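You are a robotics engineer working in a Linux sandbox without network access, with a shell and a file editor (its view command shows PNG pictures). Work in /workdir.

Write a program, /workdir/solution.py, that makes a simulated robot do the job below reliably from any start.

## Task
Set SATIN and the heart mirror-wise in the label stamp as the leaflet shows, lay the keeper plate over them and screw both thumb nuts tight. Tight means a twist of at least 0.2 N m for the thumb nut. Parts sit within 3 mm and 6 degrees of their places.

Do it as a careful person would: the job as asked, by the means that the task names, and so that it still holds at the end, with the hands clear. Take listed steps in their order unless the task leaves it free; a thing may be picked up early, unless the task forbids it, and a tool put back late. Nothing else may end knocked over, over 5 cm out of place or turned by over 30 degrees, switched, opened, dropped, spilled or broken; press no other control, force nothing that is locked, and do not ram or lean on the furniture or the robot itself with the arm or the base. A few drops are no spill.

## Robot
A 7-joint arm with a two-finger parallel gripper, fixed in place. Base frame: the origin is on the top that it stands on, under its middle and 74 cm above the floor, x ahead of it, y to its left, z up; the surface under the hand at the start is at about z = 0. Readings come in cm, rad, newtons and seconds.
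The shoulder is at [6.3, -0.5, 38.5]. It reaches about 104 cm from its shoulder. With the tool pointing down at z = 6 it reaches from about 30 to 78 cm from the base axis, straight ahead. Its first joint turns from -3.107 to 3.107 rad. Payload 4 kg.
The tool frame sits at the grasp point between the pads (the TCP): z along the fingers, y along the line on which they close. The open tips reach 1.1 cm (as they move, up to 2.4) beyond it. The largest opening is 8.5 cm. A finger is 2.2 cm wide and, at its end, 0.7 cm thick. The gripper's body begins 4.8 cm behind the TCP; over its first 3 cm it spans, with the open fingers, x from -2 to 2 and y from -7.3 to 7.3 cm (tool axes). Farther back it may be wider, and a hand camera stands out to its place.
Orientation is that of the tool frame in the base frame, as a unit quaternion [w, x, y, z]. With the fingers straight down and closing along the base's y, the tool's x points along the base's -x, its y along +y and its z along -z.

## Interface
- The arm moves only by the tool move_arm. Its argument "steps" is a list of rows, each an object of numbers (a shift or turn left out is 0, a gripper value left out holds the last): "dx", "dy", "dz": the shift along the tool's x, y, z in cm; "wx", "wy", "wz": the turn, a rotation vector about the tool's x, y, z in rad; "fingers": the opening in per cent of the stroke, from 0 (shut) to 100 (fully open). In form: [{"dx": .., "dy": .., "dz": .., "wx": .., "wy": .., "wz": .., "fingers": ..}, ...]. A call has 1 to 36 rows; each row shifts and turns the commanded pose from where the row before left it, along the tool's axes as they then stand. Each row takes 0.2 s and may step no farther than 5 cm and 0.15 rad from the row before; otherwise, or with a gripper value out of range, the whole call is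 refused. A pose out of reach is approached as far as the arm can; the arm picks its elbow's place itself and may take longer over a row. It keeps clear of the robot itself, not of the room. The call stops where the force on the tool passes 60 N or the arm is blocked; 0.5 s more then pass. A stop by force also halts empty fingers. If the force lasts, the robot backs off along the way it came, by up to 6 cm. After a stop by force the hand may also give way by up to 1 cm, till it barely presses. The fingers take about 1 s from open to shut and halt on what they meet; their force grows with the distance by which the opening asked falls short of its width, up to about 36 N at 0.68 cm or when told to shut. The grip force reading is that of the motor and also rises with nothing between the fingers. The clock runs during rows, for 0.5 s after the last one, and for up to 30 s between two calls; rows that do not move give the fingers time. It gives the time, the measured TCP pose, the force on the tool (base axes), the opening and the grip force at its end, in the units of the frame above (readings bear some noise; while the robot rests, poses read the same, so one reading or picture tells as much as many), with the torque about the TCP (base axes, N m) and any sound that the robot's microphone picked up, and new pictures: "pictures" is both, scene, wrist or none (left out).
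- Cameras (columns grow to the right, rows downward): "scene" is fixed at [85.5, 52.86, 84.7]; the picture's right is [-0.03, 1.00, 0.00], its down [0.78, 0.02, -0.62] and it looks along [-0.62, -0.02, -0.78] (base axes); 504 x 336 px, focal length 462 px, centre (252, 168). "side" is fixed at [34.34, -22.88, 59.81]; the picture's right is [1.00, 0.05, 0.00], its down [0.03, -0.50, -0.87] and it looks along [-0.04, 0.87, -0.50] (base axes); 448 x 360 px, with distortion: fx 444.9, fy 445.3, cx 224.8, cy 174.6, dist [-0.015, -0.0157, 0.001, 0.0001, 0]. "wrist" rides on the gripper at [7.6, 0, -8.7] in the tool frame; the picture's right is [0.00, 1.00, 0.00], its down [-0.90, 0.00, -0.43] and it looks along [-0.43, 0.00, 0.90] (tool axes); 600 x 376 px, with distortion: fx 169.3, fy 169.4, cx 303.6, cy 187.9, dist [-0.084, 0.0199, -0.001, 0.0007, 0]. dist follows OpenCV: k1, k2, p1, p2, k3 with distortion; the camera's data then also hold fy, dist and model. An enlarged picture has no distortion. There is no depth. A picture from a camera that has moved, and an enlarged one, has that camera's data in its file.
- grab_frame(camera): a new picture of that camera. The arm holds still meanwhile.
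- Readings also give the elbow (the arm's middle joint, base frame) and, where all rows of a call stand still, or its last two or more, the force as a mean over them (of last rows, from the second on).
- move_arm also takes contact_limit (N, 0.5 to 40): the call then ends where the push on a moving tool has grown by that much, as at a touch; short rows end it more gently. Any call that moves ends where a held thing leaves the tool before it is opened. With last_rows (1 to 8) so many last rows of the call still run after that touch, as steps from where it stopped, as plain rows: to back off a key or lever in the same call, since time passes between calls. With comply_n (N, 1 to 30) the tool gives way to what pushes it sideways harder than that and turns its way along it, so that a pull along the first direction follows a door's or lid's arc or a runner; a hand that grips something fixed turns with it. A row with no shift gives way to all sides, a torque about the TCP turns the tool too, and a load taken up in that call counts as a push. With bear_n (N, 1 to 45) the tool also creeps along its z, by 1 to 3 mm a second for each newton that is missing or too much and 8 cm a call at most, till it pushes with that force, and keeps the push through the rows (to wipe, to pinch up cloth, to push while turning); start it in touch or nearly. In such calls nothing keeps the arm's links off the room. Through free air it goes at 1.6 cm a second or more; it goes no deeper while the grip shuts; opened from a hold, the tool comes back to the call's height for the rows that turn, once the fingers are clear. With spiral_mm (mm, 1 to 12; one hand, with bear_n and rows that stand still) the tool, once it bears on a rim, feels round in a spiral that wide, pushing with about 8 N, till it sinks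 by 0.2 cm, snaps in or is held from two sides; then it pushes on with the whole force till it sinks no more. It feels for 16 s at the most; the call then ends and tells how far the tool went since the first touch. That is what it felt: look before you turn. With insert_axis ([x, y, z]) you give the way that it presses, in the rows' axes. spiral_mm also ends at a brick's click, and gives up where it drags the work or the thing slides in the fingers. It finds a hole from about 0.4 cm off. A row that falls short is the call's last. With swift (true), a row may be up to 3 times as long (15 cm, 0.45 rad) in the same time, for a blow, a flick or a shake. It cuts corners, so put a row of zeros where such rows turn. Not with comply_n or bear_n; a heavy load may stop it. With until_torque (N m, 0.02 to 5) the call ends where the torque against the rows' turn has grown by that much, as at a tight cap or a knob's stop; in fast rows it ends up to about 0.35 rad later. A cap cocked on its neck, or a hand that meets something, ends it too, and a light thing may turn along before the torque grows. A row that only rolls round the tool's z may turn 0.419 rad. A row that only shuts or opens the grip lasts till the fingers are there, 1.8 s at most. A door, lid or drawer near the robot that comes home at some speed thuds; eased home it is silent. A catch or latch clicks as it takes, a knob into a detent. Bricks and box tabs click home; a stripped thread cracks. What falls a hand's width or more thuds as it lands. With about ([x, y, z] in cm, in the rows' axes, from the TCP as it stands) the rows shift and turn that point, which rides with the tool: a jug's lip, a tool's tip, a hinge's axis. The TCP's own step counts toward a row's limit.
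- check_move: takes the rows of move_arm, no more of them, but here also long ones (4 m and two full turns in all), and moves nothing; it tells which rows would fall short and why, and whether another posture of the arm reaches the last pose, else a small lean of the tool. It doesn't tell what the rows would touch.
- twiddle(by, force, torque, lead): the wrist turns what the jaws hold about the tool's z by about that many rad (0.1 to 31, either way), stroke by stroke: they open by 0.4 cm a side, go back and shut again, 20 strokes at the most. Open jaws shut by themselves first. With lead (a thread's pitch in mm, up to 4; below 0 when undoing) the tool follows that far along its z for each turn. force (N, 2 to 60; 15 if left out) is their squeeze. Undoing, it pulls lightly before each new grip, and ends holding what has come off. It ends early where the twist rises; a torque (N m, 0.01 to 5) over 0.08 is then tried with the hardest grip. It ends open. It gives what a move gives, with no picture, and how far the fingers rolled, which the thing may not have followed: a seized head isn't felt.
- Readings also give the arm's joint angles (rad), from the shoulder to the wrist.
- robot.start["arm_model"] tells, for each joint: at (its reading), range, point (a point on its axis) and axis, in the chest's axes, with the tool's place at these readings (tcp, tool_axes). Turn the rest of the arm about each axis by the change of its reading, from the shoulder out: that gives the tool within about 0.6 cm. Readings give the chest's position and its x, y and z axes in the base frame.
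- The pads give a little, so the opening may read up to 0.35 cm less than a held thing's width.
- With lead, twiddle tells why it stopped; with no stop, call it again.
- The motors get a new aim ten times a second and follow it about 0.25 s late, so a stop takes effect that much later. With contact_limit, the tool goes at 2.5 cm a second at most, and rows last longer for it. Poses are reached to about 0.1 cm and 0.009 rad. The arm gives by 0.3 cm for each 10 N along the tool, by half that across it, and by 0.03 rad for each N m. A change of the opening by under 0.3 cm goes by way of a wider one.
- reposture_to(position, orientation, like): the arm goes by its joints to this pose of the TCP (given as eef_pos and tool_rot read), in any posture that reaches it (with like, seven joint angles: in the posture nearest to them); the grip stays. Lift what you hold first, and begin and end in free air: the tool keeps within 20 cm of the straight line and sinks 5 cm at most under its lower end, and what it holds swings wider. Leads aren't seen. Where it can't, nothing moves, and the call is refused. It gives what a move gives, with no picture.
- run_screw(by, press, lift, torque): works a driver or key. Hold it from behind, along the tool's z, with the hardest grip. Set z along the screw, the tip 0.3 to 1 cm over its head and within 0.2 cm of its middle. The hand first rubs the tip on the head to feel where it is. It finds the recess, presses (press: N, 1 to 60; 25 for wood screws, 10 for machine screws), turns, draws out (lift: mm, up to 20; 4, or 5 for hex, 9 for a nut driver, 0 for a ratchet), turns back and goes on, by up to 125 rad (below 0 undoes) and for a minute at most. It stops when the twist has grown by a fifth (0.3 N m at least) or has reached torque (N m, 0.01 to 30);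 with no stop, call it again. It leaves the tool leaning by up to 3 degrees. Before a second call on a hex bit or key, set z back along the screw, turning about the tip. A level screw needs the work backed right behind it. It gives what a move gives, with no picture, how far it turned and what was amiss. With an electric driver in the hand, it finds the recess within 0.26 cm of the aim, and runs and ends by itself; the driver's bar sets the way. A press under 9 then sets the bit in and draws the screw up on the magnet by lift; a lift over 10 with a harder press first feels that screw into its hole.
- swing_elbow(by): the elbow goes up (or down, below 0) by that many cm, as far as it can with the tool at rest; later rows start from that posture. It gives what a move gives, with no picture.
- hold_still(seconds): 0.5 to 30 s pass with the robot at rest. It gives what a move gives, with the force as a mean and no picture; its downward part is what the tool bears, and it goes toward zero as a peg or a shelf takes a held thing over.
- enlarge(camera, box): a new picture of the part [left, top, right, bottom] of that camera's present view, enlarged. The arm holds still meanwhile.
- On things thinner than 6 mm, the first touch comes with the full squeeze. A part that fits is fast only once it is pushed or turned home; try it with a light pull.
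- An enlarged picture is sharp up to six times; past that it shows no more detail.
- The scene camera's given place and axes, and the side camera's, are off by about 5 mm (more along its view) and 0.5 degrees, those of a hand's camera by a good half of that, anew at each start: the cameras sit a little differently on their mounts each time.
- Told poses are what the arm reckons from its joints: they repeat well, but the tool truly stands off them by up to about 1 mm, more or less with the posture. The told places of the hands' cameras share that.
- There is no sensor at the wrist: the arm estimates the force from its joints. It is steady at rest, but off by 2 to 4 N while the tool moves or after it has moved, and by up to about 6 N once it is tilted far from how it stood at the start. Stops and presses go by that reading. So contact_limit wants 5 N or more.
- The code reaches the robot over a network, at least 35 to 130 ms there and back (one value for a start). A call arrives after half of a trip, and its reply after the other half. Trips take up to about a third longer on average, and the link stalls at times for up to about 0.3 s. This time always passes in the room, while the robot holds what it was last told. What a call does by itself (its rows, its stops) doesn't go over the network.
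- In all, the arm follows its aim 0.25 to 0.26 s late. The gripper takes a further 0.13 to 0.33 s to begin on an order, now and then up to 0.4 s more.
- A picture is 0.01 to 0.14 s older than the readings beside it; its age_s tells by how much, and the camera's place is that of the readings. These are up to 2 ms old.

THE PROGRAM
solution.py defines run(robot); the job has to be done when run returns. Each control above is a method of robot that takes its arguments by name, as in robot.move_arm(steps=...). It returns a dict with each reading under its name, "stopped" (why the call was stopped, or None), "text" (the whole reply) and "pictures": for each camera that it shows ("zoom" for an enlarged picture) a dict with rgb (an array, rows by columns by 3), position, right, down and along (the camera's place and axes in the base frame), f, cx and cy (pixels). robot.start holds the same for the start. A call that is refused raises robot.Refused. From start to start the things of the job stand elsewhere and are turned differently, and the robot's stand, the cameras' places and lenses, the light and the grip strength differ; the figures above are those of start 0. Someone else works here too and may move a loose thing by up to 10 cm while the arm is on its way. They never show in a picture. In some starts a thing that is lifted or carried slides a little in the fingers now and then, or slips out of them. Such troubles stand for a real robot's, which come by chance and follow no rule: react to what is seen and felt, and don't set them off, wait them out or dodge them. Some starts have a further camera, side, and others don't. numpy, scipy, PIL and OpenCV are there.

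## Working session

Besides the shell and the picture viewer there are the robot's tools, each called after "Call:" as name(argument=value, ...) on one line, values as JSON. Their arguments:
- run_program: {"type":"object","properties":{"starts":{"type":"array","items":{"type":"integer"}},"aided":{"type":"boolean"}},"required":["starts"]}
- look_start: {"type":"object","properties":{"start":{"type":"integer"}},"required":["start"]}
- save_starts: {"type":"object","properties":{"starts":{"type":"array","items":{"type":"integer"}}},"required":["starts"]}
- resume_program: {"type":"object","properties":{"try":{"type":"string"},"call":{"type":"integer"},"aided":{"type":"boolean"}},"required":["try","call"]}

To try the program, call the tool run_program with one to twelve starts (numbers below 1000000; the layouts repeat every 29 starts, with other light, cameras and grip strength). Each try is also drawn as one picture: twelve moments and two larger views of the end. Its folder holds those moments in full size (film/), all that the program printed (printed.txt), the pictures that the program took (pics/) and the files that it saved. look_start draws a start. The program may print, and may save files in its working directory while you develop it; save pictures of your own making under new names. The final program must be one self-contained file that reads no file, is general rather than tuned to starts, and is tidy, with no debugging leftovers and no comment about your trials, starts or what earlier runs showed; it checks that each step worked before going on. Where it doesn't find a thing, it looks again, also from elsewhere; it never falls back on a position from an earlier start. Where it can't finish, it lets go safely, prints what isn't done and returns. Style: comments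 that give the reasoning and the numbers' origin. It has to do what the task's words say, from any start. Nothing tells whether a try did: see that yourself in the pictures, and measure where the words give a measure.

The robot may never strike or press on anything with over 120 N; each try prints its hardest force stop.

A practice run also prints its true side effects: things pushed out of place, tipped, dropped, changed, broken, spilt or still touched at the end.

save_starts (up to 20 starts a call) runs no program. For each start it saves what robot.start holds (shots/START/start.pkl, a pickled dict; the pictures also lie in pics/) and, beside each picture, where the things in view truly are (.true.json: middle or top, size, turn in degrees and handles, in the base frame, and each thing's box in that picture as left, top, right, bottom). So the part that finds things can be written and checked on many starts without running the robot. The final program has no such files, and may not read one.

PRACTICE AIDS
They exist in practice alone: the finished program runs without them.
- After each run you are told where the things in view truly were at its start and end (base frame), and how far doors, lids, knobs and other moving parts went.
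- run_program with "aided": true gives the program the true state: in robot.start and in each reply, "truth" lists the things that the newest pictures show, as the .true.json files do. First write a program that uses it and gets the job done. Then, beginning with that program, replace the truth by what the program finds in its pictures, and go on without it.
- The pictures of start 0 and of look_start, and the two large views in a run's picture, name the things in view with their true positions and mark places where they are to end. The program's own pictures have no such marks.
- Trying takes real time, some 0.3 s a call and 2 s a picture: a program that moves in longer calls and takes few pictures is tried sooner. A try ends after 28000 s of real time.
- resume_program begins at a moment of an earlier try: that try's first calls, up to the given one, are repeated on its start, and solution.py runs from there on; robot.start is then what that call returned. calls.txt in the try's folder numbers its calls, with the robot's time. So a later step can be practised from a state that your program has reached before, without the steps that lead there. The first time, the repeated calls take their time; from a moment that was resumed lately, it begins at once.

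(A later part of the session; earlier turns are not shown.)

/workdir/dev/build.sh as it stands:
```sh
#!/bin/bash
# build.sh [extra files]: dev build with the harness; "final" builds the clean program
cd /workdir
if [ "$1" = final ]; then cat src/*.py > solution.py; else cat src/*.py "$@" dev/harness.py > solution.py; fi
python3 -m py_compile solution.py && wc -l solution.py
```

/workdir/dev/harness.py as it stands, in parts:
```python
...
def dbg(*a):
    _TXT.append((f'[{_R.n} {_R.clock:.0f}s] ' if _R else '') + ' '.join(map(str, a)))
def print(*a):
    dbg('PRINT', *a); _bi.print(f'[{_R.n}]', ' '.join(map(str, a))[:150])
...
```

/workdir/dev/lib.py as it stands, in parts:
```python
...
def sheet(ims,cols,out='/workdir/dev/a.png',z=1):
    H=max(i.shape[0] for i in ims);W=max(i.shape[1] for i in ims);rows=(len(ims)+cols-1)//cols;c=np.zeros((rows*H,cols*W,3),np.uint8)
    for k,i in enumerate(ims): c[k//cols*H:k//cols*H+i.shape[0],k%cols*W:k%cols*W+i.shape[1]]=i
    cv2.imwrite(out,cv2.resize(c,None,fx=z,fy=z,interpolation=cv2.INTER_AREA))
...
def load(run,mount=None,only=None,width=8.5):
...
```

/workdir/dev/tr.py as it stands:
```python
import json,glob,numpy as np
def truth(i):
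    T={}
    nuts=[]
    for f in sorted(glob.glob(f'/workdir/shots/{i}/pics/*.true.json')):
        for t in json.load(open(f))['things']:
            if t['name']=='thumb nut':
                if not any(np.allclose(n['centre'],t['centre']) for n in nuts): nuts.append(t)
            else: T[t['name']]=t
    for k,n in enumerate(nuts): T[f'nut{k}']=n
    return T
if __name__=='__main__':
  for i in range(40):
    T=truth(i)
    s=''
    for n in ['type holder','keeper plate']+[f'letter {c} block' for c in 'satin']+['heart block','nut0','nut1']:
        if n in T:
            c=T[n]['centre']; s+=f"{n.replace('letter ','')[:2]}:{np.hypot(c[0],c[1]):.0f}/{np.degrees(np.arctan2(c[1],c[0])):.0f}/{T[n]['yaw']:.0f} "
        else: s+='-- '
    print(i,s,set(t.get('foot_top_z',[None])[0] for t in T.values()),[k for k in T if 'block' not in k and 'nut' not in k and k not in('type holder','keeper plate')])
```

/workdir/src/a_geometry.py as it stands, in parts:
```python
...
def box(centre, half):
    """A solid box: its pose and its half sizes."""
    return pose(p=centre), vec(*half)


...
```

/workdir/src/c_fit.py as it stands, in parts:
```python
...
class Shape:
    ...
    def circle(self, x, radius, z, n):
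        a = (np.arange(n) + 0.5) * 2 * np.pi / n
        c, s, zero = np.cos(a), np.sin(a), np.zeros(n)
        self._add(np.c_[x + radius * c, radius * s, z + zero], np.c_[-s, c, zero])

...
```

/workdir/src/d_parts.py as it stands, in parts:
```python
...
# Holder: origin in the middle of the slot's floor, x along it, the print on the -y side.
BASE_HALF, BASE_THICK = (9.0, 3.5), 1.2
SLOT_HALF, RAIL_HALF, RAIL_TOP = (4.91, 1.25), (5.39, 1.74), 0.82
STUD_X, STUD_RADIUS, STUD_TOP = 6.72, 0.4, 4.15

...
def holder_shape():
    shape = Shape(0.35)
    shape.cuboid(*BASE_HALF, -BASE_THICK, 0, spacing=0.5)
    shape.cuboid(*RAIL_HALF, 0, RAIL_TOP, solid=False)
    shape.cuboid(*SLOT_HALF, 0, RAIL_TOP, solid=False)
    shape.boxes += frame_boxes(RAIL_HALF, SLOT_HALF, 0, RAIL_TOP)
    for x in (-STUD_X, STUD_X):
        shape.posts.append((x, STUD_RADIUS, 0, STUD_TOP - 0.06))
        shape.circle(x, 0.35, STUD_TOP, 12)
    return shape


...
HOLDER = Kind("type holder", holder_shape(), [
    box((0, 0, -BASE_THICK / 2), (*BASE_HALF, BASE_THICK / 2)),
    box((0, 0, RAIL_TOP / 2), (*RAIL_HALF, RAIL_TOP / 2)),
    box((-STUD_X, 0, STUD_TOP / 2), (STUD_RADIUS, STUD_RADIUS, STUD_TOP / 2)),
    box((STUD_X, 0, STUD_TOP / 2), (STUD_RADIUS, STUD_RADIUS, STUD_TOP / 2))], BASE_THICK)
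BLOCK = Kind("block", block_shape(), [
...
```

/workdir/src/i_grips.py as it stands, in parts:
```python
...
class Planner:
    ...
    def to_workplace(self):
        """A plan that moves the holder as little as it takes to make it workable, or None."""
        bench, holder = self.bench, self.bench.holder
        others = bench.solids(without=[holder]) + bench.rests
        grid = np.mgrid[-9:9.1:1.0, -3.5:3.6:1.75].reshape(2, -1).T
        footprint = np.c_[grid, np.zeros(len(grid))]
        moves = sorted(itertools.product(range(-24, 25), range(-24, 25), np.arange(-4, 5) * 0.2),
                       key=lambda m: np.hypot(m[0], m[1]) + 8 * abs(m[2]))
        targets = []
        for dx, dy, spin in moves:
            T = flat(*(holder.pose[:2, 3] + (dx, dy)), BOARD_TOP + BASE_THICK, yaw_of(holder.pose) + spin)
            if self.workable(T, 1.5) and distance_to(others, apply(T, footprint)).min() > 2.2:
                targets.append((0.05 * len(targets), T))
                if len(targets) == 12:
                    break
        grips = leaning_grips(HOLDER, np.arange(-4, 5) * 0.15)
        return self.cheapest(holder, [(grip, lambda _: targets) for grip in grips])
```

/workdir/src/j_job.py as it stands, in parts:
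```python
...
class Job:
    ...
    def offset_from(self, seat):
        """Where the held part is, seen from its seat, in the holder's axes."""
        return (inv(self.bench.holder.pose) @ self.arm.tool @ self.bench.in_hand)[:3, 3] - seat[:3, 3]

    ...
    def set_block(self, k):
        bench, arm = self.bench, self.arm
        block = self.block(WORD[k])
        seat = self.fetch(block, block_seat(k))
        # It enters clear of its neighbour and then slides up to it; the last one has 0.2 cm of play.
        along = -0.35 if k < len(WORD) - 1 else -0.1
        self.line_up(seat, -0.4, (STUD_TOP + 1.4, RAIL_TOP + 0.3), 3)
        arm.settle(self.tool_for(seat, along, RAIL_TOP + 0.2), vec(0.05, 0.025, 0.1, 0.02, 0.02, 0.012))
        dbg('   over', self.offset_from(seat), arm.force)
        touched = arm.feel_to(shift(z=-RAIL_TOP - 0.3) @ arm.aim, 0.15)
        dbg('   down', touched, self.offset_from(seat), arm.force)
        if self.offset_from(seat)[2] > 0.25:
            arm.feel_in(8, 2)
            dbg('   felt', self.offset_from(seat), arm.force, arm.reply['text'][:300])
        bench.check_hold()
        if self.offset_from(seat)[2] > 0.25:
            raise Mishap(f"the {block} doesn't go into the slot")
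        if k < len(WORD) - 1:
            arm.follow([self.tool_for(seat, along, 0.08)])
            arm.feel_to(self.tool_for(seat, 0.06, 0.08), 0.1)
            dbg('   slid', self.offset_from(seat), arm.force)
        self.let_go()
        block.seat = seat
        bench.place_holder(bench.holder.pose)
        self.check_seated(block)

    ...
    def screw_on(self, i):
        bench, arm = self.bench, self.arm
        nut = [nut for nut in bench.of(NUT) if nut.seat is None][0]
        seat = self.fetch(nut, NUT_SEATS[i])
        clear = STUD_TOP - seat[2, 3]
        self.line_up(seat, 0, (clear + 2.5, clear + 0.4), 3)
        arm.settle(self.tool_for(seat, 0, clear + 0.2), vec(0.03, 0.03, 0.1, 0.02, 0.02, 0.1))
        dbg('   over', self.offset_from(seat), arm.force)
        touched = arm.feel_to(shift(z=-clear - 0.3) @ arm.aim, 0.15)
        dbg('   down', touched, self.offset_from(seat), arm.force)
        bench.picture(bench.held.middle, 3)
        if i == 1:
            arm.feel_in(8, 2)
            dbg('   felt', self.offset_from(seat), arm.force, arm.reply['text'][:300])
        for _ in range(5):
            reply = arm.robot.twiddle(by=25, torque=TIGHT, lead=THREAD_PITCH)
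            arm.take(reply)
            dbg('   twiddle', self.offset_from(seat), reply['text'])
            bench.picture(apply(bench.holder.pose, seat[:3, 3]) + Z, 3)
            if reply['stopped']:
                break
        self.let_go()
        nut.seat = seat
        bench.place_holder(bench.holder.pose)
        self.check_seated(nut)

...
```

```bash
cd /workdir; awk '/^\[24[3-9] |^\[2[5-9][0-9] |^\[3[0-9][0-9] /' runs/010_start16/dbg.txt | cut -c1-260; sed -n 1,283p src/e_seeing.py | grep -n "def " ; sed -n '/^def warmth/,/^def fit_level/p' src/e_seeing.py | head -220
```

```text
[243 400s]    in hand N block [0.72 0.67] [ 0.026  0.013 -0.006  0.005 -0.019  0.001] [ 0.043  0.013 -0.03   0.005 -0.02   0.001]
[245 403s]    STOP move_arm {'contact_limit': 9.0} stopped in row 8: the force on the tool changed by as much as was asked; the commanded pose now lies on the row's line, as far along as the tool got  [-0.4, -2.3, 2.1]
[250 409s]    upright N 0.88
[250 409s] examine block [45.8 36.1  1.2] -> N block [45.74 36.3   1.2 ] yaw -149.1 tilt 0.0 | true letter n block off [0.04 0.1  0.02] yaw 31.0 tilt 0
[250 409s] plan N block (np.float64(0.0), 3.8, 0.0, 'pick', array([ 0.738, 54.355,  4.653, -0.   ,  0.   , -0.199]), 'place', array([ 0.628, 43.369,  5.829,  0.012, -0.003, -0.724]), 'tilt', 0.01)
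[252 410s]    confirm N block 0.1 | true letter n block off [ 0.15  0.1  -0.01] yaw 31.0 tilt 0
[256 417s]    picked N block 2.41 22.9
[257 419s]    STOP move_arm {} stopped in row 6: the held thing left the tool; the commanded pose is now the measured one  [0.5, -1.5, 1.8]
[257 419s] PRINT Trying again: the N block slipped out of the fingers.
[261 424s] examine block [45.9 36.3  1.2] -> None  
[263 426s]    spot_blocks [(0.07, 38.0, 26.0, 1.0), (0.07, 35.0, 26.0, 1.0), (0.03, 33.0, 27.0, 1.0)]
[275 440s]    spot_blocks [(0.08, 48.0, 31.0, 1.0), (0.08, 35.0, 25.0, 1.0), (0.08, 63.0, 26.0, 1.0), (0.08, 37.0, 25.0, 1.0), (0.03, 41.0, 26.0, 1.0)]
[277 444s]    upright None 0.0
[281 452s]    any [47.44 31.37  2.9 ] yaw -150.7 tilt 149.2 0.35
[281 452s] examine block [47.9 31.   1.2] -> None  
[297 477s]    spot_blocks [(0.08, 38.0, 27.0, 1.0), (0.08, 35.0, 27.0, 1.0), (0.08, 48.0, 31.0, 1.0), (0.07, 105.0, 18.0, 1.0), (0.06, 62.0, 26.0, 1.0), (0.04, 64.0, 25.0, 1.0)]
[299 483s]    upright None 0.0
[303 491s]    any [47.68 31.69  1.22] yaw -67.2 tilt 25.9 0.32
[303 491s] examine block [47.9 31.2  1.2] -> None  
[305 497s]    upright None 0.0
[309 505s]    any [103.31  18.33   1.82] yaw -106.6 tilt 86.9 0.36
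[309 505s] examine block [104.5  17.9   1.2] -> None  
[324 538s]    spot_blocks [(0.07, 104.0, 19.0, 1.0)]
[327 549s]    upright None 0.0
[331 557s]    any [103.11  18.25   1.64] yaw 92.5 tilt 66.6 0.39
[331 557s] examine block [104.3  18.6   1.2] -> None  
[331 557s] PRINT Not done: could not find 1 block.
[331 557s] END calls 331 pics 115 cpu 46
3:def warmth(rgb):
8:def brass_mask(rgb):
18:def find_board(views):
45:def fit_board(board, views):
54:def edge_field(view, T, xs, ys):
67:def edge_kernel(points, tangents, yaw, step):
79:def correlate(field, kernel):
85:def peaks(marks, apart, least, most):
97:def search_grid(board, views, step):
103:def spot_plates(kind, views, board):
125:def merge(found, apart):
134:def spot_nuts(views, board):
152:def spot_blocks(views, board):
171:def read_glyph(T, view):
191:def brass_patch(view, point):
217:def fit_upright_block(view, point, floors):
233:def crossing(views, pixels):
243:def fit_any_block(views, point):
283:def fit_level(kind, guess, view, reach, screens=(), spread=LEVEL, rises=(0.0,)):
def warmth(rgb):
    """Red less blue over their sum: about -0.05 on the board, 0.27 on wood, 0.5 and more on brass."""
    return (rgb[..., 0] - rgb[..., 2]) / (rgb[..., 0] + rgb[..., 2] + 12)


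def brass_mask(rgb):
    rgb = cv2.GaussianBlur(rgb.astype(np.float32), (0, 0), 0.8)
    # Brass is yellow: unlike wood and red cloth it has far more green than blue too.
    yellow = (rgb[..., 1] - rgb[..., 2]) / (rgb[..., 1] + rgb[..., 2] + 12)
    plain = (yellow > 0.33) & (warmth(rgb) > 0.38) & (rgb[..., 1] > 0.5 * rgb[..., 0])
    # A face that mirrors the light is paler, with its red cut off at the top of the range.
    glaring = (yellow > 0.22) & (rgb[..., 1] > 0.8 * rgb[..., 0]) & (rgb[..., 0] > 225)
    return (plain | glaring).astype(np.uint8)


def find_board(views):
    """The board's pose and a mark up to 1. Wood lies beside it and before it, but not behind."""
    xs, ys = np.arange(-70.0, 160), np.arange(-100.0, 150)
    total, count = 0, 0
    for view in views:
        rgb, seen = view.plan(shift(z=BOARD_TOP), xs, ys)
        green = (rgb[..., 1] - rgb[..., 0]) / (rgb[..., 1] + rgb[..., 0] + 12)
        wood = np.clip((warmth(rgb) - 0.1) / 0.08, -1, 1)
        total = total + np.dstack([wood, np.clip(green / 0.03, -1, 1)]) * seen[..., None]
        count = count + seen
    looks = (total / np.maximum(count, 1)[..., None]).astype(np.float32)
    r = np.arange(-52.0, 53)
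    gx, gy = np.meshgrid(r, r)
    best = (-1.0, None)
    for yaw in np.radians(np.arange(0, 360, 2.0)):
        x, y = np.cos(yaw) * gx + np.sin(yaw) * gy, np.cos(yaw) * gy - np.sin(yaw) * gx
        out = np.maximum(np.abs(x) - BOARD_HALF[0], -y - BOARD_HALF[1])
        rim = np.clip(out, -1, 1) * (np.abs(out) < 4) * (y < 22)
        inner = (out < -1) & (y < LEAFLET_FOOT - 2)
        kernel = np.dstack([0.75 * rim / np.abs(rim).sum(), 0.25 * inner / inner.sum()])
        marks = cv2.matchTemplate(looks, kernel.astype(np.float32), cv2.TM_CCORR)
        _, mark, _, (column, row) = cv2.minMaxLoc(marks)
        if mark > best[0]:
            best = (mark, flat(xs[column] + r[-1], ys[row] + r[-1], BOARD_TOP, yaw))
    return best[1], best[0]


def fit_board(board, views):
    shape = Shape(1.0)
    hx, hy = BOARD_HALF
    shape.line((-hx, -hy, 0), (hx, -hy, 0))
    for x in (-hx, hx):
        shape.line((x, -hy, 0), (x, LEAFLET_FOOT, 0))
    return fit(shape, board, views, (3, 3, 1e-3, 1e-4, 1e-4, 0.05), (2, 1.5, 1, 0.6, 0.4))


def edge_field(view, T, xs, ys):
    """The direction of edges on a plane, as cosine and sine of twice their normal's angle,
    fading out where there is no edge; and where the plane is seen."""
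    fine = [np.arange(2 * len(s)) * (s[1] - s[0]) / 2 + s[0] - (s[1] - s[0]) / 4 for s in (xs, ys)]
    rgb, seen = view.plan(T, *fine)
    tone = cv2.GaussianBlur(16 * np.sqrt(rgb), (0, 0), 1.0)
    gx, gy = cv2.Sobel(tone, cv2.CV_32F, 1, 0) / 8, cv2.Sobel(tone, cv2.CV_32F, 0, 1) / 8
    xx, xy, yy = (gx * gx).sum(2), (gx * gy).sum(2), (gy * gy).sum(2)
    seen = cv2.erode(seen.astype(np.uint8), np.ones((7, 7), np.uint8)).astype(np.float32)
    field = np.dstack([xx - yy, 2 * xy]) * (seen / (xx + yy + 20))[..., None]
    return (cv2.resize(a, (len(xs), len(ys)), interpolation=cv2.INTER_AREA) for a in (field, seen))


def edge_kernel(points, tangents, yaw, step):
    """What edge_field would hold around a part with these edges."""
    R = rot(Z * yaw)
    points, tangents = points @ R.T, tangents @ R.T
    half = int(np.linalg.norm(points[:, :2], axis=1).max() / step) + 2
    kernel = np.zeros((2 * half + 1, 2 * half + 1, 2), np.float32)
    column, row = (np.round(points[:, :2] / step).astype(int) + half).T
    twice = 2 * np.arctan2(tangents[:, 1], tangents[:, 0])
    np.add.at(kernel, (row, column), -np.c_[np.cos(twice), np.sin(twice)] / len(points))
    return kernel


def correlate(field, kernel):
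    half = len(kernel) // 2
    padded = cv2.copyMakeBorder(field, half, half, half, half, cv2.BORDER_CONSTANT)
    return cv2.matchTemplate(padded, kernel, cv2.TM_CCORR)


def peaks(marks, apart, least, most):
    """The best cells of a map, each at least so many cells from the others."""
    marks, found = marks.copy(), []
    while len(found) < most:
        _, mark, _, (column, row) = cv2.minMaxLoc(marks)
        if mark < least:
            break
        found.append((mark, row, column))
        cv2.circle(marks, (column, row), int(apart), -1, -1)
    return found


def search_grid(board, views, step):
    """The board's x and y over the area within 24 cm of the views' middles."""
    middles = apply(inv(board), [view.on_plane((view.width / 2, view.height / 2), BOARD_TOP)[0] for view in views])
    return (np.arange(middles[:, i].min() - 24, middles[:, i].max() + 24, step) for i in (0, 1))


def spot_plates(kind, views, board):
    """Likely poses of the holder or the keeper plate, the best first."""
    step = 0.25
    xs, ys = search_grid(board, views, step)
    points, tangents, shown = kind.shape.edges(vec(0, 0, 1e3))
    # Only level edges near the part's top face stay in place on one plane from all sides.
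    keep = shown & (np.abs(tangents[:, 2]) < 0.1) & (points[:, 2] > -0.1) & (points[:, 2] < 1)
    found = []
    levels = [BASE_THICK] if kind is HOLDER else [REST_HEIGHT + KEEPER_THICK, KEEPER_THICK]
    for level in levels:
        plane = board @ shift(z=level + points[keep, 2].mean())
        fields, seens = zip(*(edge_field(view, plane, xs, ys) for view in views))
        field = sum(fields) / np.maximum(sum(seens), 1)[..., None]
        yaws = np.radians(np.arange(0, 180, 3.0))
        marks = np.array([correlate(field, edge_kernel(points[keep], tangents[keep], yaw, step))
                          for yaw in yaws])
        for mark, row, column in peaks(marks.max(0), 4 / step, 0.15, 3):
            yaw = yaws[marks[:, row, column].argmax()]
            found.append((mark, board @ flat(xs[column], ys[row], level, yaw)))
    return sorted(found, key=lambda item: -item[0])


def merge(found, apart):
    """Of marked poses that lie together, only the best."""
    kept = []
    for mark, T in sorted(found, key=lambda item: -item[0]):
        if all(gap(T, other) > apart for _, other in kept):
            kept.append((mark, T))
    return kept


def spot_nuts(views, board):
    """Likely poses of thumb nuts, the best first: a rim with a bore in its middle."""
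    step = 0.12
    kernels = []
    for radius in (0.42, 1.25):
        ring = Shape(1)
        ring.circle(0, radius, 0, 90)
        kernels.append(edge_kernel(ring.points, ring.tangents, 0, step))
    found = []
    for view in views:
        xs, ys = search_grid(board, [view], step)
        field, _ = edge_field(view, board @ shift(z=NUT_HEIGHT), xs, ys)
        bore, rim = (np.maximum(correlate(field, kernel), 0) for kernel in kernels)
        for mark, row, column in peaks(np.sqrt(bore * rim), 2 / step, 0.25, 4):
            found.append((mark, board @ shift(xs[column], ys[row])))
    return merge(found, 1.8)


def spot_blocks(views, board):
    """Likely places of blocks, the best first: patches of brass of about a block's size."""
    step = 0.12
    found = []
    for view in views:
        xs, ys = search_grid(board, [view], step)
        rgb, seen = view.plan(board @ shift(z=1.2), xs, ys)
        brass = (brass_mask(rgb) * seen).astype(np.float32)
        share = cv2.GaussianBlur(brass, (0, 0), 1 / step)
        # A block stands alone; a wide yellow area is something else. From straight above only
        # its two shoulders are brass, which gives a mark of about 0.08.
        marks = share - 1.5 * cv2.GaussianBlur(brass, (0, 0), 3 / step)
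        for mark, row, column in peaks(marks, 2.6 / step, 0.03, 10):
            T = board @ shift(xs[column], ys[row])
            steep = -unit(T[:3, 3] - view.eye)[2]  # a view from above places it best
            found.append((min(mark, 0.08) * steep, T))
    return merge(found, 2.4)


def read_glyph(T, view):
    """The glyph on a block at pose T: its name, the pose with y toward its top, and a mark up to 1."""
    best = (None, T, -1.0)
    for turned in (T, T @ HALF_TURN):
        rgb, seen = view.plan(turned @ shift(z=GLYPH_TOP), GLYPH_XS, GLYPH_YS)
        eye = apply(inv(turned), view.eye) - Z * GLYPH_TOP
        if seen.mean() < 0.95 or unit(eye)[2] < 0.5:
            break
        patch = np.sqrt(rgb[..., 0] + rgb[..., 1])
        # From the side, the raised glyph also shows its walls, on the side toward the eye.
        wall = eye[:2] / eye[2] * (GLYPH_TOP - FACE) / GLYPH_STEP
        for name, mask in GLYPHS.items():
            walls = [cv2.warpAffine(mask, np.c_[np.eye(2), k * wall], mask.shape[::-1]) for k in (0.5, 1)]
            drawn = cv2.GaussianBlur(np.maximum(mask, 0.55 * np.max(walls, 0)), (0, 0), 1)
            mark = float(cv2.matchTemplate(patch, drawn[2:-2, 2:-2], cv2.TM_CCOEFF_NORMED).max())
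            if mark > best[2]:
                best = (name, turned, mark)
    return best


def brass_patch(view, point):
    """The outline, in pixels, of the brass nearest to a point, or None."""
    scale = view.scale(point)
    mask = cv2.morphologyEx(brass_mask(view.rgb), cv2.MORPH_OPEN, np.ones((3, 3), np.uint8))
    # Seen from above, the dark face cuts the brass in two; a block is at most 3.7 cm across.
    density = cv2.GaussianBlur(mask.astype(np.float32), (0, 0), 1.1 * scale)
    spots = peaks(density, 2.6 * scale, 0.04, 5)
    if not spots:
        return None
    wanted = view.project(point)[0]
    _, row, column = min(spots, key=lambda s: np.hypot(s[2] - wanted[0], s[1] - wanted[1]))
    pixels = np.argwhere(mask)[:, ::-1]
    centre = vec(column, row)
    for _ in range(3):
        hull = cv2.convexHull(pixels[np.linalg.norm(pixels - centre, axis=1) < 2.15 * scale])[:, 0]
        centre = (hull.min(0) + hull.max(0)) / 2
    return hull.astype(float)


# How far a part that stands level may be from a guess: free in the plane, little out of it.
LEVEL = vec(0.5, 0.5, 0.04, 0.004, 0.004, 0.2)
TIPPED = vec(0.5, 0.5, 0.4, 0.012, 0.012, 0.2)
NEAR = vec(0.15, 0.15, 0.15, 0.005, 0.005, 0.005)
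LOOSE = vec(0.5, 0.5, 0.5, 0.2, 0.2, 0.2)


def fit_upright_block(view, point, floors):
    """A block that stands near the point on one of the floors: its pose, glyph and support."""
    hull = brass_patch(view, point)
    best = (None, None, 0.0)
    for floor in floors if hull is not None else ():
        x, y, _ = view.on_plane((hull.min(0) + hull.max(0)) / 2, floor + 1.4)[0]
```

```bash
cd /workdir; sed -n 217,282p src/e_seeing.py; cat > /tmp/t1.py <<'E'
exec(open('/workdir/dev/lib.py').read())
V=load('010_start16',only=[277,279,281,299,301,303,138,140,142])
sheet([v.rgb[:,:,::-1] for v in V],3,z=0.8)
print([v.i for v in V])
E
python3 /tmp/t1.py
```

```text
def fit_upright_block(view, point, floors):
    """A block that stands near the point on one of the floors: its pose, glyph and support."""
    hull = brass_patch(view, point)
    best = (None, None, 0.0)
    for floor in floors if hull is not None else ():
        x, y, _ = view.on_plane((hull.min(0) + hull.max(0)) / 2, floor + 1.4)[0]
        for yaws in np.radians(np.arange(0, 180, 7.5)).reshape(4, -1):
            T = snap(BLOCK.shape, flat(x, y, floor, 0), view, 0.6, [Z * yaw for yaw in yaws])
            T = fit(BLOCK.shape, T, [view], LEVEL, prior=flat(*T[:2, 3], floor, yaw_of(T)))
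            glyph, T, match = read_glyph(T, view)
            mark = support(BLOCK.shape, T, [view])
            if match > 0.7 and mark > best[2]:
                best = (T, glyph, mark)
    return best


def crossing(views, pixels):
    """The point nearest to the lines of sight through these pixels."""
    A, b = np.zeros((3, 3)), np.zeros(3)
    for view, pixel in zip(views, pixels):
        d = view.rays(pixel)[0]
        across = np.eye(3) - np.outer(d, d)
        A, b = A + across, b + across @ view.eye
    return np.linalg.solve(A + 1e-9 * np.eye(3), b)


def fit_any_block(views, point):
    """A block's pose however it lies, and its support: the attitudes whose outlines match the
    brass in all views are tried against the edges."""
    hulls = [brass_patch(view, point) for view in views]
    if any(hull is None for hull in hulls):
        return None, 0.0
    centre = crossing(views, [(hull.min(0) + hull.max(0)) / 2 for hull in hulls])
    attitudes = Rotation.random(12000, random_state=0).as_matrix()
    vertices = np.vstack([corners(solid) for solid in BLOCK.shape.boxes])
    turned = np.einsum("aij,vj->avi", attitudes, vertices - Z * 1.2)
    a = np.arange(24) * np.pi / 12
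    directions = np.c_[np.cos(a), np.sin(a)]
    misses, slides = [], []
    for view, hull in zip(views, hulls):
        scale = view.scale(centre)
        # The head's face is black: a corner of it shows as brass only beside a visible side.
        eye = (view.eye - centre) @ attitudes
        brass = (vertices[:, 2] < FACE - 0.1) | (eye[:, None, :2] * np.sign(vertices[:, :2]) > 1.5).any(2)
        reach = np.where(brass[..., None], view.project(centre + turned)[0] @ directions.T, -1e6).max(1)
        misses.append(((hull @ directions.T).max(0) - reach) / scale)
        slides.append((view.project(centre + np.eye(3))[0] - view.project(centre)[0]) @ directions.T / scale)
    misses, slides = np.hstack(misses), np.hstack(slides)
    shifts = misses @ np.linalg.pinv(slides, rcond=0.05)
    order = np.argsort(np.abs(misses - shifts @ slides).mean(1))
    best, tried = (None, 0.0), []
    for i in order[:600]:
        R = attitudes[i]
        if len(tried) == 30 or any(R[:, 2] @ Q[:, 2] > 0.97 and abs(R[:, 0] @ Q[:, 0]) > 0.97 for Q in tried):
            continue
        tried.append(R)
        T = pose(R, centre + shifts[i]) @ shift(z=-1.2)
        # The views disagree by a millimetre or two, so each is judged on its own.
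        T = fit(BLOCK.shape, T, views, LOOSE, (0.4, 0.35, 0.3, 0.2, 0.15, 0.1, 0.06), slack=0.15)
        mark = np.mean([support(BLOCK.shape, fit(BLOCK.shape, T, [view], NEAR, (0.3, 0.2, 0.1, 0.06)), [view])
                        for view in views])
        if mark > best[1]:
            best = (T, float(mark))
    return best


[138, 140, 142, 277, 279, 281, 299, 301, 303]
```

View /workdir/dev/a.png

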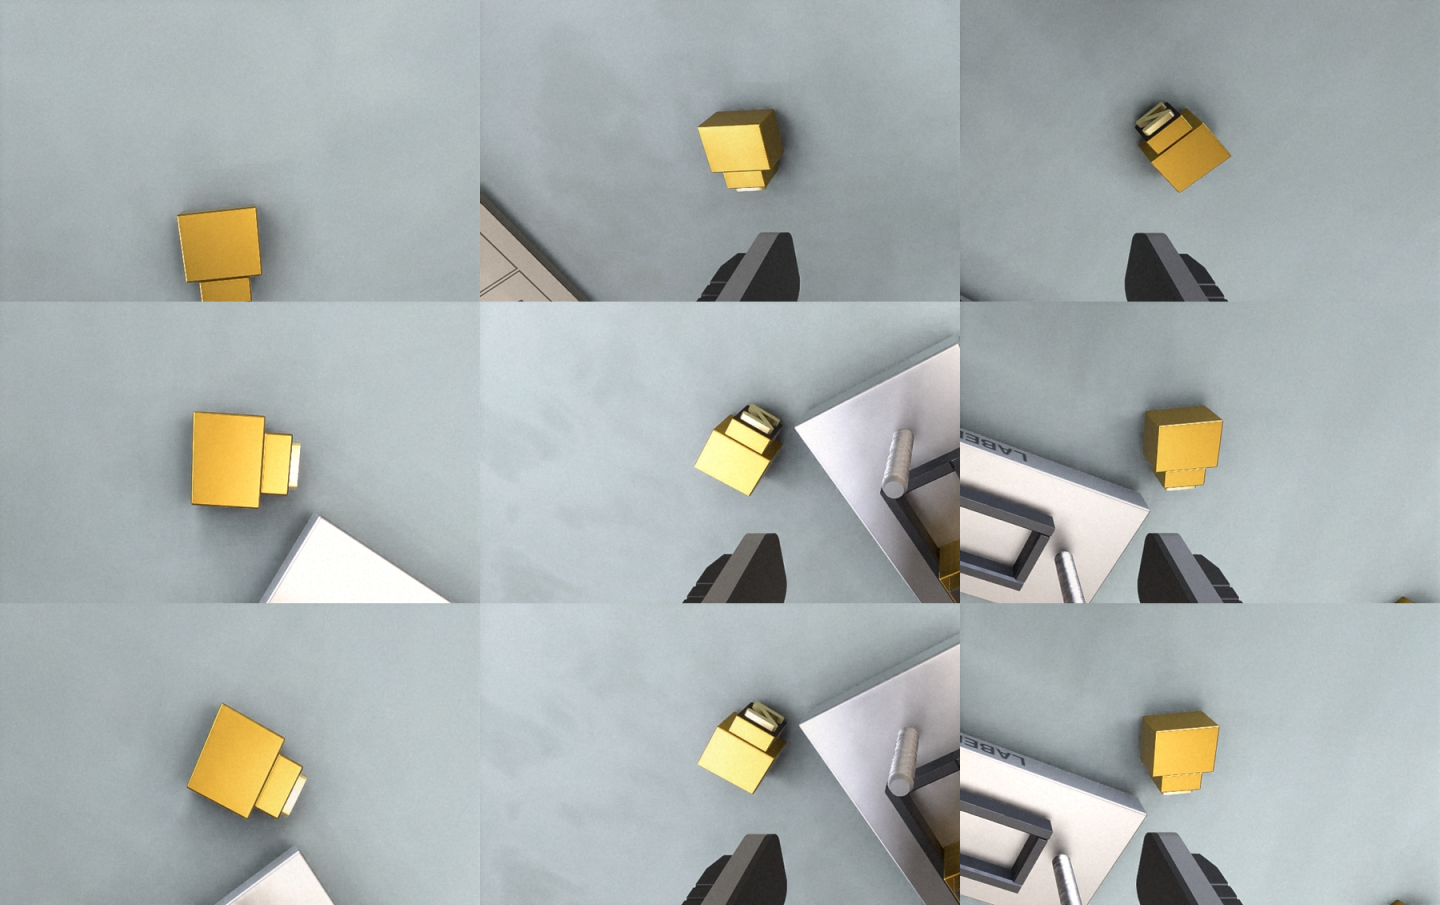

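```bash
cd /workdir; grep -n "BASE_THICK" src/*.py; python3 - <<'E'
import re
def sub(f,a,b,n=1):
    s=open(f).read(); assert a in s,(f,a); open(f,'w').write(s.replace(a,b))
sub('src/d_parts.py','BASE_HALF, BASE_THICK = (9.0, 3.5), 1.2','BASE_HALF, BASE_THICK, FEET = (9.0, 3.5), 1.2, 0.4')
sub('src/d_parts.py','(4.91, 1.25), (5.39, 1.74), 0.82','(4.91, 1.26), (5.39, 1.745), 0.81')
sub('src/d_parts.py','6.72, 0.4, 4.15','6.72, 0.4, 3.8')
sub('src/d_parts.py','shape.circle(x, 0.35, STUD_TOP, 12)','shape.circle(x, 0.345, STUD_TOP, 16)')
sub('src/d_parts.py','box((0, 0, -BASE_THICK / 2), (*BASE_HALF, BASE_THICK / 2)),','box((0, 0, -(BASE_THICK + FEET) / 2), (*BASE_HALF, (BASE_THICK + FEET) / 2)),')
sub('src/d_parts.py','STUD_TOP / 2))], BASE_THICK)','STUD_TOP / 2))], BASE_THICK + FEET)')
sub('src/e_seeing.py','levels = [BASE_THICK] if','levels = [HOLDER.rest] if')
sub('src/e_seeing.py','BOARD_TOP + BASE_THICK','BOARD_TOP + HOLDER.rest')
sub('src/i_grips.py','BOARD_TOP + BASE_THICK','BOARD_TOP + HOLDER.rest')
sub('src/j_job.py',"arm.reply['text'][:300])","arm.reply['stopped'])")
sub('src/j_job.py',"dbg('   twiddle', self.offset_from(seat), reply['text'])","dbg('   twiddle', self.offset_from(seat), reply['text'].replace(chr(10), '|'))")
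E
dev/build.sh
```

```text
src/d_parts.py:11:BASE_HALF, BASE_THICK = (9.0, 3.5), 1.2
src/d_parts.py:43:    shape.cuboid(*BASE_HALF, -BASE_THICK, 0, spacing=0.5)
src/d_parts.py:92:    box((0, 0, -BASE_THICK / 2), (*BASE_HALF, BASE_THICK / 2)),
src/d_parts.py:95:    box((STUD_X, 0, STUD_TOP / 2), (STUD_RADIUS, STUD_RADIUS, STUD_TOP / 2))], BASE_THICK)
src/e_seeing.py:111:    levels = [BASE_THICK] if kind is HOLDER else [REST_HEIGHT + KEEPER_THICK, KEEPER_THICK]
src/e_seeing.py:302:    side = T @ shift(0, -BASE_HALF[1], -BASE_THICK / 2) @ turn(X * np.pi / 2)
src/e_seeing.py:323:    holder = holder0 = flat(*seen[0][:2, 3], BOARD_TOP + BASE_THICK, yaw_of(seen[0]))
src/i_grips.py:40:        anchors = [vec(x, 0, -BASE_THICK / 2) for x in (0, -1.5, 1.5)]
src/i_grips.py:184:            T = flat(*(holder.pose[:2, 3] + (dx, dy)), BOARD_TOP + BASE_THICK, yaw_of(holder.pose) + spin)
2030 solution.py
```

Call:
run_program(starts=[2,7,15], aided=true)

```text
start 2: the program ran to its end; ended at 532 s after 313 calls; force stops 0; side effects: type i is still touched; picture: runs/011_start2/film.png
truly, at the start (base frame, cm): type holder middle [53.6, 20.1, 3.9], turned 160.0 degrees; letter s block middle [65.9, 10.6, 2.7], turned 87.0 degrees; letter a block middle [74.5, 20.4, 2.7], turned 154.0 degrees; letter t block middle [57.3, -0.1, 2.7], turned 100.0 degrees; letter i block middle [70.0, 29.0, 2.7], turned -164.0 degrees; letter n block middle [43.3, 0.4, 2.7], turned 27.0 degrees; heart block middle [73.9, 39.1, 2.7], turned -67.0 degrees; keeper plate middle [45.6, -6.0, 2.7], turned -135.0 degrees; thumb nut middle [32.5, -6.6, 2.0], turned 23.0 degrees; thumb nut middle [40.8, 9.8, 2.0], turned 167.0 degrees; stamp kit board middle [64.7, 3.2,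 1.2], turned -135.0 degrees
truly, at the end (base frame, cm): type holder middle [53.6, 20.1, 3.9], turned 160.0 degrees; letter s block middle [49.8, 21.5, 4.3], turned -20.0 degrees; letter a block middle [51.3, 21.0, 4.3], turned 160.0 degrees; letter t block middle [52.8, 20.4, 4.3], turned 160.0 degrees; letter i block middle [54.5, 19.8, 4.3], turned 159.0 degrees; letter n block middle [43.3, 0.4, 2.7], turned 27.0 degrees; heart block middle [73.9, 39.1, 2.7], turned -67.0 degrees; keeper plate middle [45.6, -6.0, 2.7], turned -135.0 degrees; thumb nut middle [32.5, -6.6, 2.0], turned 23.0 degrees; thumb nut middle [40.8, 9.8, 2.0], turned 167.0 degrees; stamp kit board middle [64.7, 3.2, 1.2], turned -135.0 degrees; stamp leaflet middle [77.7, -9.8, 14.5], turned -135.0 degrees; red scrunchie middle [86.5, 42.7, 1.4], its own corners [[86.1, 45.5, 1.4], [83.7, 42.7, 1.3], [87.0, 39.8, 1.3], [89.3, 42.2, 1.4]], 71% lying open; ribbon reel middle [92.9, 36.3, 1.5], turned -135.0 degrees; order tray middle [92.6, 42.4, 0.6], turned -135.0 degrees
[132] Trying again: the I block doesn't go into the slot.
[158] Trying again: the I block doesn't go into the slot.
[174] Trying again: the I block slipped out of the fingers.
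[224] Trying again: the I block doesn't go into the slot.
[254] Trying again: the I block doesn't go into the slot.
[283] Trying again: the I block doesn't go into the slot.
[313] Trying again: the I block doesn't go into the slot.
[313] Not done: the I block doesn't go into the slot.

start 7: the program ran to its end; ended at 174 s after 82 calls; force stops 0; side effects: type s is still touched; picture: runs/011_start7/film.png
truly, at the start (base frame, cm): type holder middle [45.3, 38.0, 3.9], turned 79.0 degrees; letter s block middle [24.8, 19.7, 2.7], turned 69.0 degrees; letter a block middle [46.7, 18.0, 2.7], turned 9.0 degrees; letter t block middle [35.9, 42.9, 2.7], turned -124.0 degrees; letter i block middle [56.7, 29.0, 2.7], turned 178.0 degrees; letter n block middle [19.2, 39.4, 2.7], turned 146.0 degrees; heart block middle [33.9, 33.1, 2.7], turned 32.0 degrees; keeper plate middle [72.1, 36.4, 2.7], turned 0.0 degrees; thumb nut middle [71.4, 28.3, 2.0], turned 141.0 degrees; thumb nut middle [52.7, 16.1, 2.0], turned -138.0 degrees; stamp kit board middle [52.1, 43.2, 1.2], turned 0.0 degrees; stamp leaflet middle [51.9, 61.6, 14.5], turned 0.0 degrees; ribbon reel middle [8.6, 40.0, 1.5], turned 0.0 degrees; red scrunchie middle [8.6, 31.0, 1.4], its own corners [[7.0, 28.7, 1.4], [10.6, 29.0, 1.3], [10.3, 33.4, 1.3], [7.0, 33.3, 1.4]], 71% lying open; order tray middle [4.5, 35.5, 0.6], turned 0.0 degrees
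truly, at the end (base frame, cm): type holder middle [45.3, 38.0, 3.9], turned 79.0 degrees; letter s block middle [36.0, 22.9, 4.9], turned 31.0 degrees; letter a block middle [46.7, 18.0, 2.7], turned 9.0 degrees; letter t block middle [35.9, 42.9, 2.7], turned -124.0 degrees; letter i block middle [56.7, 29.0, 2.7], turned 178.0 degrees; letter n block middle [19.2, 39.4, 2.7], turned 146.0 degrees; heart block middle [33.9, 33.1, 2.7], turned 32.0 degrees; keeper plate middle [72.1, 36.4, 2.7], turned 0.0 degrees; thumb nut middle [71.4, 28.3, 2.0], turned 141.0 degrees; thumb nut middle [52.7, 16.1, 2.0], turned -138.0 degrees; stamp kit board middle [52.1, 43.2, 1.2], turned 0.0 degrees; red scrunchie middle [8.6, 31.0, 1.4], its own corners [[7.0, 28.7, 1.4], [10.6, 29.0, 1.3], [10.3, 33.4, 1.3], [7.0, 33.3, 1.4]], 71% lying open; ribbon reel middle [8.6, 40.0, 1.5], turned 0.0 degrees; order tray middle [4.5, 35.5, 0.6], turned 0.0 degrees; pink hair claw middle [0.4, 31.0, 1.9], turned 0.0 degrees; hair pin tin middle [0.4, 40.0, 1.4], turned 0.0 degrees
truly, parts that move: left window handle turns from 0 (shut) to 90 (open) degrees: 0 at the start, 0 to 0 on the way, 0 at the end
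[70] Trying again: the S block doesn't go into the slot.
[72] Trying again: the arm fell short of where it was sent (None).
[74] Trying again: the arm fell short of where it was sent (None).
[76] Trying again: the arm fell short of where it was sent (None).
[78] Trying again: the arm fell short of where it was sent (None).
[80] Trying again: the arm fell short of where it was sent (None).
[82] Trying again: the arm fell short of where it was sent (None).
[82] Not done: the arm fell short of where it was sent (None).

start 15: the program ran to its end; ended at 517 s after 289 calls; force stops 0; side effects: type n is still touched; picture: runs/011_start15/film.png
truly, at the start (base frame, cm): type holder middle [60.5, 2.3, 3.9], turned 129.0 degrees; letter s block middle [56.9, 23.5, 2.7], turned -16.0 degrees; letter a block middle [63.4, 38.0, 2.7], turned 54.0 degrees; letter t block middle [48.2, 24.8, 2.7], turned 165.0 degrees; letter i block middle [81.9, 15.5, 2.7], turned -1.0 degrees; letter n block middle [57.7, -5.0, 2.7], turned 167.0 degrees; heart block middle [60.2, 28.7, 2.7], turned 100.0 degrees; keeper plate middle [46.7, -6.1, 2.7], turned -135.0 degrees; thumb nut middle [73.1, 8.1, 2.0], turned 13.0 degrees; thumb nut middle [30.4, -8.8, 2.0], turned -62.0 degrees
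truly, at the end (base frame, cm): type holder middle [60.5, 2.3, 3.9], turned 129.0 degrees; letter s block middle [57.9, 5.4, 4.3], turned -51.0 degrees; letter a block middle [59.0, 4.2, 4.3], turned 129.0 degrees; letter t block middle [60.0, 3.0, 4.3], turned 129.0 degrees; letter i block middle [61.0, 1.7, 4.3], turned -51.0 degrees; letter n block middle [61.0, 18.2, 5.1], turned -149.0 degrees; heart block middle [60.2, 28.7, 2.7], turned 100.0 degrees; keeper plate middle [46.7, -6.1, 2.7], turned -135.0 degrees; thumb nut middle [73.1, 8.1, 2.0], turned 13.0 degrees; thumb nut middle [30.4, -8.8, 2.0], turned -62.0 degrees; stamp kit board middle [65.8, 3.1, 1.2], turned -135.0 degrees; stamp leaflet middle [78.8, -10.0, 14.5], turned -135.0 degrees; red scrunchie middle [86.5, 42.7, 1.4], its own corners [[86.1, 45.5, 1.4], [83.7, 42.7, 1.3], [87.0, 39.8, 1.3], [89.3, 42.3, 1.4]], 71% lying open; ribbon reel middle [92.9, 36.4, 1.5], turned -135.0 degrees; order tray middle [92.6, 42.4, 0.6], turned -135.0 degrees; pink hair claw middle [92.3, 48.5, 1.9], turned -135.0 degrees
[199] Trying again: the N block doesn't go into the slot.
[225] Trying again: the N block doesn't go into the slot.
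[255] Trying again: the N block doesn't go into the slot.
[283] Trying again: the N block doesn't go into the slot.
[285] Trying again: the arm fell short of where it was sent (None).
[287] Trying again: the arm fell short of where it was sent (None).
[289] Trying again: the arm fell short of where it was sent (None).
[289] Not done: the arm fell short of where it was sent (None).
```

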